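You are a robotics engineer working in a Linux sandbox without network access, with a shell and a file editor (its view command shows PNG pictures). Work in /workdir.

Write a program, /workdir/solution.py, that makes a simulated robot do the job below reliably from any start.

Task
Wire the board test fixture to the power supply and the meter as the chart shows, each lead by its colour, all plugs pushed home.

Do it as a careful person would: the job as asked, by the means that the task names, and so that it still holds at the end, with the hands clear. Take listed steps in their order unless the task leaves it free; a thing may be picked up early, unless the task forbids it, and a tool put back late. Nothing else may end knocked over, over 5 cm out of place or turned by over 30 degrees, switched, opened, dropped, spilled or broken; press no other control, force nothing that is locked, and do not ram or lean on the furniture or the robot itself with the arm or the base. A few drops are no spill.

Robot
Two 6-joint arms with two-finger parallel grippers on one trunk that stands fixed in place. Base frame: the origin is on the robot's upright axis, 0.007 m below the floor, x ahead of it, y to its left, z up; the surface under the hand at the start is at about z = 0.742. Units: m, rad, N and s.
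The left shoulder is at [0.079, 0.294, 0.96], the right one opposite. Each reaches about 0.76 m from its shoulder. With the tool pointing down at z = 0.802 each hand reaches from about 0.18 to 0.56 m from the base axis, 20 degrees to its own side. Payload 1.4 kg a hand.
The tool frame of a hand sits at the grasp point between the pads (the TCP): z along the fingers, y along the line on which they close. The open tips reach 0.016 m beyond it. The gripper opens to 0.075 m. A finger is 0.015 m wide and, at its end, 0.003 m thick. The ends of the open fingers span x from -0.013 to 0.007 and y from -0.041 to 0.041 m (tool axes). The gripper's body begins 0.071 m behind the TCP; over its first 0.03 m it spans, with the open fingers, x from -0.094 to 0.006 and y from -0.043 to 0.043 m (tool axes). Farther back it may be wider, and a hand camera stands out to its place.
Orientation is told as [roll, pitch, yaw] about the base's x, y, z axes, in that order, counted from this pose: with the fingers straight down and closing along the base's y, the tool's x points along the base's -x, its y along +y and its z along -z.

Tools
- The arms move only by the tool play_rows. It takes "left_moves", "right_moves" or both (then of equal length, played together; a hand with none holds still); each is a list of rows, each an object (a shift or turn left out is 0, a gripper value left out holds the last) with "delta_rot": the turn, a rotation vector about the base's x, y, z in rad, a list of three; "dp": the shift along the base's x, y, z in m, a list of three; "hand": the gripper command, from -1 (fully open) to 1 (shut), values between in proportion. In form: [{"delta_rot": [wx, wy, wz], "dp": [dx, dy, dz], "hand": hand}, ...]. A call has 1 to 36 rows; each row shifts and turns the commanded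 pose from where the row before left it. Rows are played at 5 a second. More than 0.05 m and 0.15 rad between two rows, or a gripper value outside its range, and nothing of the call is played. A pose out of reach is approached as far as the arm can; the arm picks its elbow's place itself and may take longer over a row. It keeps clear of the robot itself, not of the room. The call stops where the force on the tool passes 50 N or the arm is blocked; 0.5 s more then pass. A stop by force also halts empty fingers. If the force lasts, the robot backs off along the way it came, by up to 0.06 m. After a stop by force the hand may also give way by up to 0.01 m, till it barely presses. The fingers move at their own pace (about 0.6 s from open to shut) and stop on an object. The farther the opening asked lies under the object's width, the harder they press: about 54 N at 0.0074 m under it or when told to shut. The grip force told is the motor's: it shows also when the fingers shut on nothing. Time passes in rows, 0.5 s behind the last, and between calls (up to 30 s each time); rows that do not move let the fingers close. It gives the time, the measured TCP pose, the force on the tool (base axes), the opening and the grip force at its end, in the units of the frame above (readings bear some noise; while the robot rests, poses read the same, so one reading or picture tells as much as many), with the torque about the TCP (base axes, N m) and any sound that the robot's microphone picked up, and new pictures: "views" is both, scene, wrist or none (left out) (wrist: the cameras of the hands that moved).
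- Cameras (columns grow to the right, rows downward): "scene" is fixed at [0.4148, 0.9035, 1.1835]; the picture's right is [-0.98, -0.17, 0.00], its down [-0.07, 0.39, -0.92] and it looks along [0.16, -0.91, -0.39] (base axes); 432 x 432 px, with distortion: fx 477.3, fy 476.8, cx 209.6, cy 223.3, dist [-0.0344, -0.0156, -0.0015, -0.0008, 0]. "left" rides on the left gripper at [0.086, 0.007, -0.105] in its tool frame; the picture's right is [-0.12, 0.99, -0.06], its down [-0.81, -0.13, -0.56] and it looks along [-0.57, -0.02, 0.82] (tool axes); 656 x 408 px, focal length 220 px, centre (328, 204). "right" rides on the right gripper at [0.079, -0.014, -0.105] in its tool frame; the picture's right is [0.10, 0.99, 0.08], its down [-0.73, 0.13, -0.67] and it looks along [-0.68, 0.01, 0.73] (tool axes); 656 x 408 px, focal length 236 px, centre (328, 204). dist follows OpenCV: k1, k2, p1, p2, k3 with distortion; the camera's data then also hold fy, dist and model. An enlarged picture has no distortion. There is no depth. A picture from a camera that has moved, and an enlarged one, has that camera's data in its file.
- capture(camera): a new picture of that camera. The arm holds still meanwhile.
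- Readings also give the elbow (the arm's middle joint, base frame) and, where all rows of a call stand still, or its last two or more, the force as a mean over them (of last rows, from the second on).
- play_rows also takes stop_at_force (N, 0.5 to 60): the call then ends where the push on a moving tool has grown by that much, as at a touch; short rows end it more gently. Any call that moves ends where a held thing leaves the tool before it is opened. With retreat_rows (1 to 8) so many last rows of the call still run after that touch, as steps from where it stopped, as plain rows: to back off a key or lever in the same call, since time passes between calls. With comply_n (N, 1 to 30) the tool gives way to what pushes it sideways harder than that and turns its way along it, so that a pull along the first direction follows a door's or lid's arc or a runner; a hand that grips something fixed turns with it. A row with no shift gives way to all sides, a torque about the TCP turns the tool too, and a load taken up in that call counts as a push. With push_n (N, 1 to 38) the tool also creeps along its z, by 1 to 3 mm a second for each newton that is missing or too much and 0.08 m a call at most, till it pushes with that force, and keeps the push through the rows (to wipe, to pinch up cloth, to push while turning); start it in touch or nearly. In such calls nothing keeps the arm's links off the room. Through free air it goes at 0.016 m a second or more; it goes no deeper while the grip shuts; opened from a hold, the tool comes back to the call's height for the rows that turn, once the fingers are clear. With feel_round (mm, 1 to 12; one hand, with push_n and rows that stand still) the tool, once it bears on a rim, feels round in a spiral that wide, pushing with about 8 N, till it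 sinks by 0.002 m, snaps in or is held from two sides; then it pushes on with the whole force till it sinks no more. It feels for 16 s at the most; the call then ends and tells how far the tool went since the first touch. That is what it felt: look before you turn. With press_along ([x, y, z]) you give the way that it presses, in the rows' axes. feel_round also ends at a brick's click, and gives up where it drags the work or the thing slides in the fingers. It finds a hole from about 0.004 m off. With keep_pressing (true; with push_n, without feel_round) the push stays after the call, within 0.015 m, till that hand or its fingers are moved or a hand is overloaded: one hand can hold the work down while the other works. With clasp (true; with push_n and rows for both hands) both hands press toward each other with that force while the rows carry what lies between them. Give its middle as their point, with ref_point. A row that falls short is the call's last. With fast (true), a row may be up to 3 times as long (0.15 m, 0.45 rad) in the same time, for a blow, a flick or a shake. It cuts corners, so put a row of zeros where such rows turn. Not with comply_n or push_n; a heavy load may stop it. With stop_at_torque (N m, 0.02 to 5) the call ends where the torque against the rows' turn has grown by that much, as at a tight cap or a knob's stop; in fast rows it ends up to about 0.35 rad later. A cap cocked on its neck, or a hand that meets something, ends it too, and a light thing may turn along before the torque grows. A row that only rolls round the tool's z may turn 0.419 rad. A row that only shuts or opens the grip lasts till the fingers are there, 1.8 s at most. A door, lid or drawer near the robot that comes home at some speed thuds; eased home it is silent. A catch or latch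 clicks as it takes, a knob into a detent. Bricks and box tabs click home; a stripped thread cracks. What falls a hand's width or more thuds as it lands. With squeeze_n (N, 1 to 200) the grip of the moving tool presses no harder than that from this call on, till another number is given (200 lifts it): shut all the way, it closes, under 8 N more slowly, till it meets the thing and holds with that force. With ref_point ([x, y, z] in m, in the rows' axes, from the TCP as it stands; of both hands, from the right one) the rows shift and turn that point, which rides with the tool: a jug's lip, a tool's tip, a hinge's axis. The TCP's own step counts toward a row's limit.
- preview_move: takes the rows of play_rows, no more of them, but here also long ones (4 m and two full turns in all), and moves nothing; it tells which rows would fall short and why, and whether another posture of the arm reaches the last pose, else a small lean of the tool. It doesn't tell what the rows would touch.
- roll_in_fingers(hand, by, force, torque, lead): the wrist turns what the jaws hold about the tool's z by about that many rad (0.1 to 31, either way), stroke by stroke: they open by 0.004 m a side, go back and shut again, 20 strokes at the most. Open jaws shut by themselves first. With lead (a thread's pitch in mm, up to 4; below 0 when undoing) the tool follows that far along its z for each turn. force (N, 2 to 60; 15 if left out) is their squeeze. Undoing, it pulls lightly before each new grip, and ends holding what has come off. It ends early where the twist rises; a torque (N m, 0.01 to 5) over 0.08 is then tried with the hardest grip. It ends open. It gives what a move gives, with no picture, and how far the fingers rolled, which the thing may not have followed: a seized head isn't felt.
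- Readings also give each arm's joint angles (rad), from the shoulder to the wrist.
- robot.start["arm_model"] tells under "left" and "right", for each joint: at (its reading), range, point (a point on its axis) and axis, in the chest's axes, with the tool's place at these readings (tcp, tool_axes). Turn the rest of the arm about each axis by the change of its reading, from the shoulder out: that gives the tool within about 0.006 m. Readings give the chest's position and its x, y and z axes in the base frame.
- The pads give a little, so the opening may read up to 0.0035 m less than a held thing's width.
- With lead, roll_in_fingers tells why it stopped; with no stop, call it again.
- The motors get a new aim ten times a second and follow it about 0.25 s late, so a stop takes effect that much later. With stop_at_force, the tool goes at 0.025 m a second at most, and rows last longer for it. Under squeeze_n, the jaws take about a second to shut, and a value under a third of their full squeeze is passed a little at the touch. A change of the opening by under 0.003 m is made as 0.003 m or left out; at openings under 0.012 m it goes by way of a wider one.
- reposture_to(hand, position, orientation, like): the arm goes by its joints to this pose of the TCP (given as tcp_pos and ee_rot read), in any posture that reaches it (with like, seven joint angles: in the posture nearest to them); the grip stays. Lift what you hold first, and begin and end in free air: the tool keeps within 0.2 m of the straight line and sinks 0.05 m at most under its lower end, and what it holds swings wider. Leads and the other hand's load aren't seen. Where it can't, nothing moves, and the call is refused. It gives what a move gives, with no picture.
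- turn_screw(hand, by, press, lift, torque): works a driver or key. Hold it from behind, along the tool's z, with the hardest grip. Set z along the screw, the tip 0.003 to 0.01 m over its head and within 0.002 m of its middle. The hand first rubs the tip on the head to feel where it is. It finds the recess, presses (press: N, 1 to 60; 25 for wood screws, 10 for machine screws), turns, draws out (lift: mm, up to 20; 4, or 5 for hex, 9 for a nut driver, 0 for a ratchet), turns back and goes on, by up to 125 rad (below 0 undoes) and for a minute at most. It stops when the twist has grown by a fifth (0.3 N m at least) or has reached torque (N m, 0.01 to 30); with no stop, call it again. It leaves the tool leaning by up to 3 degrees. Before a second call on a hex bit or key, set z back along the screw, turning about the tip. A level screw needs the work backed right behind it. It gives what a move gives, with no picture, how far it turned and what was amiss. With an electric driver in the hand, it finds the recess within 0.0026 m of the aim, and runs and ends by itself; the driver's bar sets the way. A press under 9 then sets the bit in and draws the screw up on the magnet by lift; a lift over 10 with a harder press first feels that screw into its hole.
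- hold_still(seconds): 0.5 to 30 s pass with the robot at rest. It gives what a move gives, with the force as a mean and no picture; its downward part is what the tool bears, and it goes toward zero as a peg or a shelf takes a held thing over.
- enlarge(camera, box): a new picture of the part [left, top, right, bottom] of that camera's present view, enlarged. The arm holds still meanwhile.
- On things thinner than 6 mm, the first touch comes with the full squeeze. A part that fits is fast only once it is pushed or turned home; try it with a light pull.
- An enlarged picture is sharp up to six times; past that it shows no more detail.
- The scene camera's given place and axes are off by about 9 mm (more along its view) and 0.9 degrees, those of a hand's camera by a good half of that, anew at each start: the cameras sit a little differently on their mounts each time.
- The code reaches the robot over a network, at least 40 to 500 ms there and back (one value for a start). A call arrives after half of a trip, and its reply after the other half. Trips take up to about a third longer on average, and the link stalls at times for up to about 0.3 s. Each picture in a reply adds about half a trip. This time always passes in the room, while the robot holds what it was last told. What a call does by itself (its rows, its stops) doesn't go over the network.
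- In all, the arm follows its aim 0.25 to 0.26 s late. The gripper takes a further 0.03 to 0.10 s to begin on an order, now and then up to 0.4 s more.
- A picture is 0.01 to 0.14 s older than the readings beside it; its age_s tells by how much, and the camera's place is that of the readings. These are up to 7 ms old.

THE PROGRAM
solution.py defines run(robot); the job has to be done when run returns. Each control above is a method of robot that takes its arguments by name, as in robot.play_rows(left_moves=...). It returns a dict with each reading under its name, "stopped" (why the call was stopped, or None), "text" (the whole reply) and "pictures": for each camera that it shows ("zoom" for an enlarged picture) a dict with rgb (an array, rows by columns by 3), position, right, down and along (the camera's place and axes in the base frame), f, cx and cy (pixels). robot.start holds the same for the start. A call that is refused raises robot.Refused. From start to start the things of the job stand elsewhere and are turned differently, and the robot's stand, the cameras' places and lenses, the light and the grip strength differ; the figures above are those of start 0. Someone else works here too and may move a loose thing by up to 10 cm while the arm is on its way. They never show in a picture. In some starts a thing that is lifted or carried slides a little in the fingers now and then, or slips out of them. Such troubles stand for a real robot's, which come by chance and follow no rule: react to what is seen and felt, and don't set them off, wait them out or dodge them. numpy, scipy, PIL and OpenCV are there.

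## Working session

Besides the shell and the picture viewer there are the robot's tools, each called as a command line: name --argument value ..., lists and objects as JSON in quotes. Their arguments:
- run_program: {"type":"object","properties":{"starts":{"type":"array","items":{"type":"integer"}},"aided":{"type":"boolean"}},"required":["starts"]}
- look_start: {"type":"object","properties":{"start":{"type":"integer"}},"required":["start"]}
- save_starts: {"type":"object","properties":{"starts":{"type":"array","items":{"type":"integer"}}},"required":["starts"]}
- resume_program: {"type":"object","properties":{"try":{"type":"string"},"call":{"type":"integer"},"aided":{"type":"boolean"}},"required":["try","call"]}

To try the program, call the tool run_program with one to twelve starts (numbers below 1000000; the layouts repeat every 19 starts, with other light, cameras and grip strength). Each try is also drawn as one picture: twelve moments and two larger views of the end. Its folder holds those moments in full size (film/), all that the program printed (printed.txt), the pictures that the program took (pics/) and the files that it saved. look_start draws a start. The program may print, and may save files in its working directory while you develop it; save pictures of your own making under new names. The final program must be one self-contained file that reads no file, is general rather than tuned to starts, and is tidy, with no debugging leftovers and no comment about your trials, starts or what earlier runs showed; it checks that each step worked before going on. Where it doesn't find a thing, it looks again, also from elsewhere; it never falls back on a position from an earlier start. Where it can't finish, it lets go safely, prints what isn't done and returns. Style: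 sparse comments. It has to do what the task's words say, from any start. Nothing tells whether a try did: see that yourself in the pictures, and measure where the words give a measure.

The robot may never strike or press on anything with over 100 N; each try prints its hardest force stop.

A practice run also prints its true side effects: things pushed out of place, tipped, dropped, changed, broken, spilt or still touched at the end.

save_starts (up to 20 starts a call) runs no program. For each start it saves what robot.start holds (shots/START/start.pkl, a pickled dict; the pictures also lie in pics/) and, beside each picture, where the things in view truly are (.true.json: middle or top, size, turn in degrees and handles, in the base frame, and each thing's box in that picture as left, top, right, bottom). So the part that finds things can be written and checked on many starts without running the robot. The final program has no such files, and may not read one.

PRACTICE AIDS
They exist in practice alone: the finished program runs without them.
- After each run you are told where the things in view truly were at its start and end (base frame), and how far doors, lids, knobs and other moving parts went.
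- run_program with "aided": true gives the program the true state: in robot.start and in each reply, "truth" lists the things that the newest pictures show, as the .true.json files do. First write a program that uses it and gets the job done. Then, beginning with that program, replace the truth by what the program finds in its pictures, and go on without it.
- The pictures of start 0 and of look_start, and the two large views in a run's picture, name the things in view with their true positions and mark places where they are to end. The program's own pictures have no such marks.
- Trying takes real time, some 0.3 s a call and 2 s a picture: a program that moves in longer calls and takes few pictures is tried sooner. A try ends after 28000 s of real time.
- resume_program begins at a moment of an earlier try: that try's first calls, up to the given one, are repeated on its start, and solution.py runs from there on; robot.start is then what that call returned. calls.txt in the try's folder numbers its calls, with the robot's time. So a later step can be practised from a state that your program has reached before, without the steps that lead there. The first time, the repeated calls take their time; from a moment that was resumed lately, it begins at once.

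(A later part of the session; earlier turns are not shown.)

run_program --starts '[23]'

```text
start 23: the program crashed; ended at 424 s after 226 calls; force stops 0; side effects: tr black lead a is still touched; tr black lead is still touched; picture: runs/024_start23/film.png
truly, at the start (base frame, m): red test lead middle [0.367, 0.465, 0.739]; red plug middle [0.23, 0.431, 0.74], turned 95.0 degrees; red plug middle [0.288, 0.453, 0.739], turned 64.0 degrees; black test lead middle [0.514, 0.339, 0.738]; black plug middle [0.38, 0.391, 0.74], turned 87.0 degrees; black plug middle [0.413, 0.377, 0.739], turned 76.0 degrees; white test lead middle [0.41, -0.276, 0.739]; white plug middle [0.281, -0.284, 0.738], turned 83.0 degrees; white plug middle [0.287, -0.24, 0.738], turned 83.0 degrees; yellow test lead middle [0.544, -0.328, 0.737]; yellow plug middle [0.417, -0.333, 0.739], turned 86.0 degrees; yellow plug middle [0.412, -0.31, 0.739], turned 96.0 degrees; bench meter middle [0.358, -0.146, 0.757], turned -99.0 degrees; bench power supply middle [0.398, 0.208, 0.761], turned -99.0 degrees; board test fixture middle [0.334, 0.027, 0.752], turned -95.0 degrees; wiring chart middle [0.642, 0.02, 0.871], turned -83.0 degrees
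truly, at the end (base frame, m): red test lead middle [0.367, 0.465, 0.739]; red plug middle [0.23, 0.431, 0.74], turned 95.0 degrees; red plug middle [0.288, 0.453, 0.739], turned 64.0 degrees; black test lead middle [0.4, 0.117, 0.793]; black plug middle [0.301, 0.045, 0.79], turned -49.0 degrees; black plug middle [0.525, 0.298, 0.744], turned -75.0 degrees; white test lead middle [0.369, 0.077, 0.792]; white plug middle [0.345, 0.175, 0.798], turned 170.0 degrees; white plug middle [0.303, 0.01, 0.78], turned 178.0 degrees; yellow test lead middle [0.544, -0.328, 0.737]; yellow plug middle [0.417, -0.333, 0.739], turned 86.0 degrees; yellow plug middle [0.412, -0.31, 0.739], turned 95.0 degrees; board test fixture middle [0.334, 0.027, 0.752], turned -95.0 degrees; bench power supply middle [0.398, 0.208, 0.761], turned -99.0 degrees; bench meter middle [0.358, -0.146, 0.757], turned -99.0 degrees; wiring chart middle [0.642, 0.02, 0.871], turned -83.0 degrees
@45 t112 w>fCHARGE
@89 t198 w>sUSB
@149 t296 b>fMINUS
black lead to fixture MINUS: the right arm stopped: it fell short
Traceback (most recent call last):
  File "/workdir/dev/sol.py", line 2046, in wire
    connect(rig, plug, 0.15 * attempt)
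    ~~~~~~~^^^^^^^^^^^^^^^^^^^^^^^^^^^
  File "/workdir/dev/sol.py", line 2022, in connect
    if fit_to_push(rig, arm) and insert(rig, arm):
                                 ~~~~~~^^^^^^^^^^
  File "/workdir/dev/sol.py", line 1998, in insert
    if push_home(rig, arm, *lined, aside):
       ~~~~~~~~~^^^^^^^^^^^^^^^^^^^^^^^^^
  File "/workdir/dev/sol.py", line 1975, in push_home
    press(rig, arm, aim(depth), [force - 2] + [force] * 4)
    ~~~~~^^^^^^^^^^^^^^^^^^^^^^^^^^^^^^^^^^^^^^^^^^^^^^^^^
  File "/workdir/dev/sol.py", line 1903, in press
    rig.play(arm, q + np.outer(forces, wind) + np.outer(shake, STICTION))
    ~~~~~~~~^^^^^^^^^^^^^^^^^^^^^^^^^^^^^^^^^^^^^^^^^^^^^^^^^^^^^^^^^^^^^
  File "/workdir/dev/sol.py", line 1118, in play
    raise Trouble(f"the {arm.side} arm stopped: {self.reply['stopped'] or 'it fell short'}")
sol.Trouble: the right arm stopped: it fell short

During handling of the above exception, another exception occurred:

Traceback (most recent call last):
  File "solution.py", line 4, in run
    t0=time.time(); r=Spy(robot); rig=Rig(r); rig.bench.plugs=list_plugs(rig,survey(rig)); wire(rig)
                                                                                           ~~~~^^^^^
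  File "/workdir/dev/sol.py", line 2049, in wire
    let_go(rig)
    ~~~~~~^^^^^
  File "/workdir/dev/sol.py", line 1855, in let_go
    lay_down(rig, arm)
    ~~~~~~~~^^^^^^^^^^
  File "/workdir/dev/sol.py", line 1832, in lay_down
    free = np.minimum(rig.space.distance(places, floor=False), bench.inside(places) - 0.03)
                      ~~~~~~~~~~~~~~~~~~^^^^^^^^^^^^^^^^^^^^^
TypeError: Space.distance() got an unexpected keyword argument 'floor'
```

```bash
cd /workdir && wc -l src/*.py && cat src/00_head.py src/01_note.py src/10_geom.py src/20_view.py src/38_shape.py src/40_arm.py
```

```text
    16 src/00_head.py
     2 src/01_note.py
    77 src/10_geom.py
    99 src/15_prints.py
    14 src/16_chartprint.py
    82 src/20_view.py
   145 src/30_panel.py
    84 src/35_chart.py
    86 src/38_shape.py
   117 src/40_arm.py
   128 src/45_plug.py
   195 src/50_bench.py
   225 src/60_rig.py
   111 src/70_survey.py
   151 src/75_find.py
   175 src/80_plan.py
   122 src/85_hands.py
   142 src/88_insert.py
    48 src/95_run.py
  2019 total
"""Wire the board test fixture to the power supply and the meter."""
import base64
import contextlib
import itertools
import zlib

import cv2
import numpy as np
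from scipy.linalg import block_diag
from scipy.optimize import least_squares, linear_sum_assignment, minimize
from scipy.spatial.transform import Rotation

MM = 0.001
DEG = np.pi / 180
UP = np.array([0.0, 0.0, 1.0])
DOWN = np.diag([-1.0, 1.0, -1.0])
def note(*things):
    HOOK(*things)
# ---------------------------------------------------------------- geometry

def length(v):
    return np.linalg.norm(v, axis=-1)


def unit(v):
    return np.asarray(v, float) / (length(v)[..., None] + 1e-12)


def turn(v):
    return cv2.Rodrigues(np.array(v, float))[0]


def turns(axis, angles):
    """Rotation matrices about one base axis."""
    c, s = np.cos(angles), np.sin(angles)
    R = np.zeros(np.shape(angles) + (3, 3))
    i, j = (axis + 1) % 3, (axis + 2) % 3
    R[..., axis, axis], R[..., i, i], R[..., j, j], R[..., i, j], R[..., j, i] = 1, c, c, -s, s
    return R


def rx(angles):
    return turns(0, angles)


def ry(angles):
    return turns(1, angles)


def rz(angles):
    return turns(2, angles)


def attitude(yaw, tilt, lean=0.0):
    """The tool's axes, counted from straight down; a tilt above zero lowers the camera."""
    return rz(yaw) @ ry(-tilt) @ rx(lean) @ DOWN


def wrap(a):
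    return (a + np.pi) % (2 * np.pi) - np.pi


def heading(v):
    return np.arctan2(v[..., 1], v[..., 0])


def pose(R=np.eye(3), p=(0, 0, 0)):
    T = np.zeros(np.broadcast_shapes(np.shape(R)[:-2], np.shape(p)[:-1]) + (4, 4))
    T[..., :3, :3], T[..., :3, 3], T[..., 3, 3] = R, p, 1
    return T


def inverse(T):
    R = np.swapaxes(T[..., :3, :3], -1, -2)
    return pose(R, -(R @ T[..., :3, 3:])[..., 0])


def apply(T, points):
    points = np.asarray(points, float)
    origin = T[..., None, :3, 3] if points.ndim > 1 else T[..., :3, 3]
    return points @ np.swapaxes(T[..., :3, :3], -1, -2) + origin


def shifted(T, d):
    return pose(T[..., :3, :3], T[..., :3, 3] + d)


def nudged(T, d):
    """T shifted by d[:3] and turned by d[3:] about its own origin, in the outer axes."""
    return pose(turn(d[3:6]) @ T[:3, :3], T[:3, 3] + d[:3])


def gap(A, B):
    """The nudge that takes A to B."""
    return np.r_[B[:3, 3] - A[:3, 3], Rotation.from_matrix(B[:3, :3] @ A[:3, :3].T).as_rotvec()]
# ---------------------------------------------------------------- pictures

class View:
    """A picture with its camera's matrix K, its pose as read and its best known pose T."""

    def __init__(self, picture):
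        self.rgb = picture["rgb"]
        self.grey = self.rgb.max(axis=2).astype(np.float32)
        self.smooth = blur(np.float32(self.rgb), 0.7)
        self.size = np.array(self.grey.shape[::-1])
        self.f = picture["f"]
        self.K = np.array([[self.f, 0, picture["cx"] - 0.5], [0, self.f, picture["cy"] - 0.5], [0, 0, 1]])
        axes = np.c_[picture["right"], picture["down"], picture["along"]]
        self.read = pose(Rotation.from_matrix(axes).as_matrix(), picture["position"])
        self.T = self.read
        self.balls = np.zeros((0, 4))

    @property
    def eye(self):
        return self.T[:3, 3]

    def project(self, points, T=None):
        x = apply(inverse(self.T if T is None else T), points) @ self.K.T
        return x[..., :2] / np.maximum(x[..., 2:], 1e-4)

    def rays(self, pixels):
        pixels = np.asarray(pixels, float)
        x = np.concatenate([pixels, np.ones(pixels.shape[:-1] + (1,))], axis=-1)
        return unit(x @ np.linalg.inv(self.K).T @ self.T[:3, :3].T)

    def at_height(self, pixels, z):
        d = self.rays(pixels)
        return self.T[:3, 3] + d * (z - self.T[2, 3]) / d[..., 2:]

    def shows(self, points, margin=0):
        uv = self.project(points)
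        return ((uv >= margin) & (uv <= self.size - 1 - margin)).all(axis=-1)

    def sees(self, points):
        return self.shows(points, 8) & ~screened(self.eye, points, self.balls)

    def sample(self, pixels):
        """The logarithm of the colour at a grid of pixels."""
        return np.log(cv2.remap(self.smooth, np.float32(pixels), None, cv2.INTER_LINEAR, borderMode=cv2.BORDER_REPLICATE) + 12)

    def unhidden(self, depth=0.6):
        """The pixels that the robot does not cover, up to that distance."""
        mask = np.ones(self.grey.shape, np.uint8)
        angles = np.linspace(0, 2 * np.pi, 12, endpoint=False)
        for centre, radius in zip(self.balls[:, :3], self.balls[:, 3] * 1.1 + 0.5 * MM):
            ray = centre - self.eye
            if ray @ self.T[:3, 2] > radius + 5 * MM and length(ray) < depth:
                side = unit(np.cross(ray, self.T[:3, 1]))
                rim = np.outer(np.cos(angles), side) + np.outer(np.sin(angles), np.cross(unit(ray), side))
                cv2.fillConvexPoly(mask, np.int32(self.project(centre + radius * rim).round()), 0)
        return mask

    def homography(self, plane):
        return self.K @ (inverse(self.T) @ plane)[:3, [0, 1, 3]]

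    def flatten(self, image, plane, size):
        """The image resampled on a plane whose axes are one dot long, and where that is valid."""
        H = self.homography(plane)
        flags = cv2.WARP_INVERSE_MAP | cv2.INTER_LINEAR
        flat = cv2.warpPerspective(image, H, size, flags=flags, borderMode=cv2.BORDER_REPLICATE)
        valid = cv2.warpPerspective(np.full(self.grey.shape, 255, np.uint8), H, size, flags=flags) == 255
        depth = H[2, 0] * np.arange(size[0]) + H[2, 1] * np.arange(size[1])[:, None] + H[2, 2]
        return flat, valid & (depth > 0.02)


def blur(image, sigma):
    return cv2.GaussianBlur(image, (0, 0), sigma)


def summit(scores):
    """The highest inner score and its place to a fraction of a dot."""
    scores = np.nan_to_num(scores, nan=0, posinf=0, neginf=0)
    _, best, _, (x, y) = cv2.minMaxLoc(scores)
    if not (0 < x < scores.shape[1] - 1 and 0 < y < scores.shape[0] - 1):
        return 0.0, np.array([x, y], float)
    fine = [0.5 * (a - c) / (a - 2 * b + c - 1e-9) for a, b, c in (scores[y, x - 1:x + 2], scores[y - 1:y + 2, x])]
    return best, np.array([x, y]) + fine
# ---------------------------------------------------------------- shapes

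# A finger's sections in the tool's frame: z, x of its slanting back, thickness. Its straight edge is at x = 6 mm.
FINGER = np.array([(-49, -94, 22), (-42, -75, 19), (-28, -50, 13), (-10, -31, 7), (16, -5, 3)]) * MM
PALM = np.array([(x, y, -74, 16) for x in (-84, -58, -32, -6) for y in (-33, -11, 11, 33)]
                + [(-44, 0, z, 32) for z in (-105, -135, -170)] + [(-82, 0, -96, 20)]) * MM


def finger_balls(pitch):
    """Balls that fill a finger whose pad lies at y = 0, no closer together than the pitch."""
    balls, z = [], 14.4 * MM
    while z > -64 * MM:
        back, thickness = (np.interp(z, FINGER[:, 0], FINGER[:, i]) for i in (1, 2))
        r = thickness / 2
        step = max(1.2 * r, pitch)
        first, last = back + 1.3 * r, 6 * MM - r
        balls += [(x, r, z, r) for x in np.linspace(first, last, int((last - first) / step) + 2)]
        z -= step
    return np.array(balls)


FINGER_BALLS = {False: finger_balls(16 * MM), True: finger_balls(3 * MM)}


def carried(T, balls):
    centres = apply(T, balls[:, :3])
    return np.concatenate([centres, np.broadcast_to(balls[:, 3:], centres.shape[:-1] + (1,))], axis=-1)


def strung(a, b, shares, radius):
    """Balls along the lines from a to b."""
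    centres = a[..., None, :] + (b - a)[..., None, :] * np.reshape(shares, (-1, 1))
    return np.concatenate([centres, np.full(centres.shape[:-1] + (1,), radius)], axis=-1)


def apart(a, b):
    """The least gap between two sets of balls; either may come as a stack of sets."""
    a, b = np.float32(a), np.float32(b)
    p, q = a[..., :3], np.swapaxes(b[..., :3], -1, -2)
    squares = (p * p).sum(axis=-1, keepdims=True) + (q * q).sum(axis=-2, keepdims=True) - 2 * p @ q
    return (np.sqrt(np.maximum(squares, 0)) - 1.15 * (a[..., 3:] + b[..., None, :, 3])).min(axis=(-1, -2))


def screened(eye, points, balls):
    """Which of the points the balls hide from the eye."""
    rays, centres = points - eye, balls[:, :3] - eye
    along = unit(rays) @ centres.T
    inside = length(centres) ** 2 - along ** 2 < (balls[:, 3] * 1.1 + 0.5 * MM) ** 2
    return (inside & (along > 0.02) & (along < length(rays)[..., None])).any(axis=-1)


class Space:
    """What the arms must keep off: a level floor and named blocks."""

    def __init__(self):
        self.floor = 0.85
        self.blocks = {}
        self.put("yoke", pose(), (-0.1, -0.405, 0.815), (0.162, 0.405, 0.895))
        self.put("trunk", pose(), (-0.1, -0.1, 0.0), (0.08, 0.1, 1.8))
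        for y in (-0.3, 0.3):
            self.put(("shoulder", y), pose(p=(0.06, y, 0)), (-0.04, -0.04, 0.8), (0.045, 0.04, 0.99))

    def put(self, name, T, low, high):
        self.blocks[name] = inverse(T @ pose(p=np.add(low, high) / 2)), np.subtract(high, low) / 2

    def distance(self, points):
        flat = np.float32(points).reshape(-1, 3).T
        least = flat[2] - np.float32(self.floor)
        for T, half in self.blocks.values():
            d = abs(np.float32(T[:3, :3]) @ flat + np.float32(T[:3, 3:])) - np.float32(half)[:, None]
            least = np.minimum(least, np.sqrt((np.maximum(d, 0) ** 2).sum(axis=0)) + np.minimum(d.max(axis=0), 0))
        return least.reshape(np.shape(points)[:-1])

    def clearance(self, balls):
        return (self.distance(balls[..., :3]) - 1.15 * balls[..., 3]).min(axis=-1)

    def hides(self, eye, points):
        """Which of the points the blocks hide from the eye."""
        hidden = np.zeros(np.shape(points)[:-1], bool)
        for T, half in self.blocks.values():
            start = apply(T, eye)
            way = apply(T, points) - start + 1e-9
            a, b = (-half - start) / way, (half - start) / way
            enter, leave = np.minimum(a, b).max(axis=-1), np.maximum(a, b).min(axis=-1)
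            hidden |= (enter < leave) & (enter > 0) & (leave < 1)
        return hidden
# ---------------------------------------------------------------- arms

UPPER_ARM, FOREARM, WRIST, ELBOW_BEND = 0.264, 0.25227, 0.074, 0.2403
WRIST_TO_TCP = np.array([0.044, 0.0, 0.1663])
# What may be wrong with the readings: joint zeros, sag under gravity, camera mount, shoulder mount.
ERROR_MEAN = np.r_[0, 0, 5, 25, 0, 0, 0.8, 0, 12, 14, [0] * 6, 10, 0, 0, 0, -15, 0] * 1e-3
ERROR_SPREAD = np.r_[15, 15, 15, 35, 35, 35, 1, 2, 4, 4, 4, 4, 4, 6, 6, 6, 12, 12, 10, 15, 15, 8] * 1e-3


class Arm:
    """One arm's kinematics: as its motors tell it, and as calibrated by its camera."""

    def __init__(self, side, start):
        self.side = side
        self.sign = 1 if side == "right" else -1
        model = start["arm_model"][side]
        self.limits = np.delete(model["range"], 2, axis=0)
        self.shoulder = np.r_[model["point"][0][:2], round(start["chest position"][2], 3)]
        self.errors = ERROR_MEAN.copy()
        self.update(start)
        self.aim = self.read
        self.plug = self.hold = self.end = None
        self.lens = View(start["pictures"][side])
        self.mount = inverse(self.read) @ self.lens.read

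    def update(self, reply):
        R = Rotation.from_euler("xyz", reply[self.side + "_ee_rot"]).as_matrix() @ DOWN
        self.read = pose(R, reply[self.side + "_tcp_pos"])
        self.q = self.joints(self.read)
        self.opening = reply[self.side + "_gripper_width"]
        self.force = np.array(reply.get(self.side + "_mean force", reply[self.side + "_wrist_force"]))

    def chain(self, q):
        """Shoulder, elbow, wrist joint and wrist centre, and the tool's pose, for any array of postures."""
        q = np.moveaxis(np.asarray(q, float), -1, 0)
        pitches = np.stack([q[1], q[1] + q[2] - ELBOW_BEND, q[1] + q[2] + q[3]], axis=-1)
        out = turns(2, self.sign * q[0])
        links = np.sin(pitches)[..., None] * out[..., None, :, 0] + np.cos(pitches)[..., None] * UP
        links = np.concatenate([0.02 * out[..., None, :, 0], links * [[UPPER_ARM], [FOREARM], [WRIST]]], axis=-2)
        points = self.shoulder + np.cumsum(links, axis=-2)
        T = np.zeros(q.shape[1:] + (4, 4))
        T[..., :3, :3] = (out @ turns(1, pitches[..., 2]) @ turns(0, self.sign * (q[4] - np.pi / 2))
                          @ turns(2, self.sign * q[5]))
        T[..., :3, 3] = points[..., 3, :] + T[..., :3, :3] @ WRIST_TO_TCP
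        T[..., 3, 3] = 1
        return points, T

    def joints(self, T):
        """The posture for any array of poses as read; NaN where out of reach."""
        w = T[..., :3, 3] - T[..., :3, :3] @ WRIST_TO_TCP - self.shoulder
        swing = np.arctan2(w[..., 1], w[..., 0])
        M = turns(2, -swing) @ T[..., :3, :3]
        pitch = np.arctan2(M[..., 0, 2], M[..., 2, 2]) % (2 * np.pi)
        r = np.hypot(w[..., 0], w[..., 1]) - 0.02 - WRIST * np.sin(pitch)
        z = w[..., 2] - WRIST * np.cos(pitch)
        k = (r * r + z * z - UPPER_ARM ** 2 - FOREARM ** 2) / (2 * UPPER_ARM * FOREARM)
        bend = np.arccos(np.where(abs(k) < 1, k, np.nan))
        lift = np.arctan2(r, z) - np.arctan2(FOREARM * np.sin(bend), UPPER_ARM + FOREARM * k)
        return np.stack([self.sign * swing, lift, bend + ELBOW_BEND, pitch - lift - bend - ELBOW_BEND,
                         np.pi / 2 - self.sign * np.arcsin(np.clip(M[..., 1, 2], -1, 1)),
                         self.sign * np.arctan2(M[..., 1, 0], M[..., 1, 1])], axis=-1)

    def ease(self, q):
        """How far postures are from a joint's limit or a stretched elbow, in rad."""
        room = np.minimum(q - self.limits[:, 0], self.limits[:, 1] - q).min(axis=-1)
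        return np.nan_to_num(np.minimum(room, q[..., 2] - ELBOW_BEND - 0.3), nan=-1)

    def true_tool(self, q, errors=None):
        e = self.errors if errors is None else errors
        q = np.asarray(q, float)
        pitch, side = q[..., 1] + q[..., 2] + q[..., 3], q[..., 4] - np.pi / 2
        wrist = (0.94 + 0.62 * np.cos(side)) * np.sin(pitch)
        elbow = wrist + 5.4 * np.sin(q[..., 1] + q[..., 2] - ELBOW_BEND)
        loads = np.stack([elbow + 8.8 * np.sin(q[..., 1]), elbow, wrist, 0.62 * np.sin(side) * np.cos(pitch)], axis=-1)
        q = q + e[:6]
        q[..., 1:5] += e[6:10] * loads
        middle = np.array([0.3, 0.0, 0.8])
        return nudged(pose(p=middle), e[16:22]) @ pose(p=-middle) @ self.chain(q)[1]

    def true_mount(self, errors=None):
        return nudged(self.mount, (self.errors if errors is None else errors)[10:16])

    def true_camera(self, q, errors=None):
        return self.true_tool(q, errors) @ self.true_mount(errors)

    def solve(self, T):
        """The postures that truly put the tool at these poses."""
        read = T
        for _ in range(4):
            read = read @ np.linalg.inv(self.true_tool(np.nan_to_num(self.joints(read)))) @ T
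        q = self.joints(read)
        miss = abs(self.true_tool(np.nan_to_num(q)) - T).max(axis=(-1, -2))
        return np.where(miss[..., None] < 0.002, q, np.nan)

    @property
    def tool(self):
        return self.true_tool(self.q)

    def hand(self, opening, fine=False):
        """Balls that fill the hand, in the tool's frame: camera, stalk, palm and fingers."""
        camera = apply(self.mount, [0, 0, -0.02])
        finger = FINGER_BALLS[fine] + [0, opening / 2, 0, 0]
        stalk = strung(camera, np.array([-0.044, 0, camera[2]]), (0.2, 0.35, 0.5, 0.65), 6 * MM)
        return np.vstack([np.r_[camera, 19 * MM], stalk, PALM, finger, finger * [1, -1, 1, 1]])

    def links(self, q):
        """Balls that fill the upper arm, the forearm and the wrist."""
        shoulder, elbow, wrist, centre = np.moveaxis(self.chain(q)[0], -2, 0)
        motor = centre + np.cross(rz(self.sign * q[..., 0])[..., 1], unit(wrist - centre))
        return np.concatenate([strung(shoulder, elbow, (0.45, 0.63, 0.81, 1.0), 0.045),
                               strung(elbow, wrist, (0.2, 0.4, 0.6, 0.8, 1.0), 0.042),
                               strung(centre, motor, (0.045, 0.07), 0.037)], axis=-2)

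    def balls(self, q=None, opening=None, fine=False):
        q = self.q if q is None else q
        hand = self.hand(self.opening if opening is None else opening, fine)
        return np.concatenate([carried(self.true_tool(q), hand), self.links(q)], axis=-2)
```

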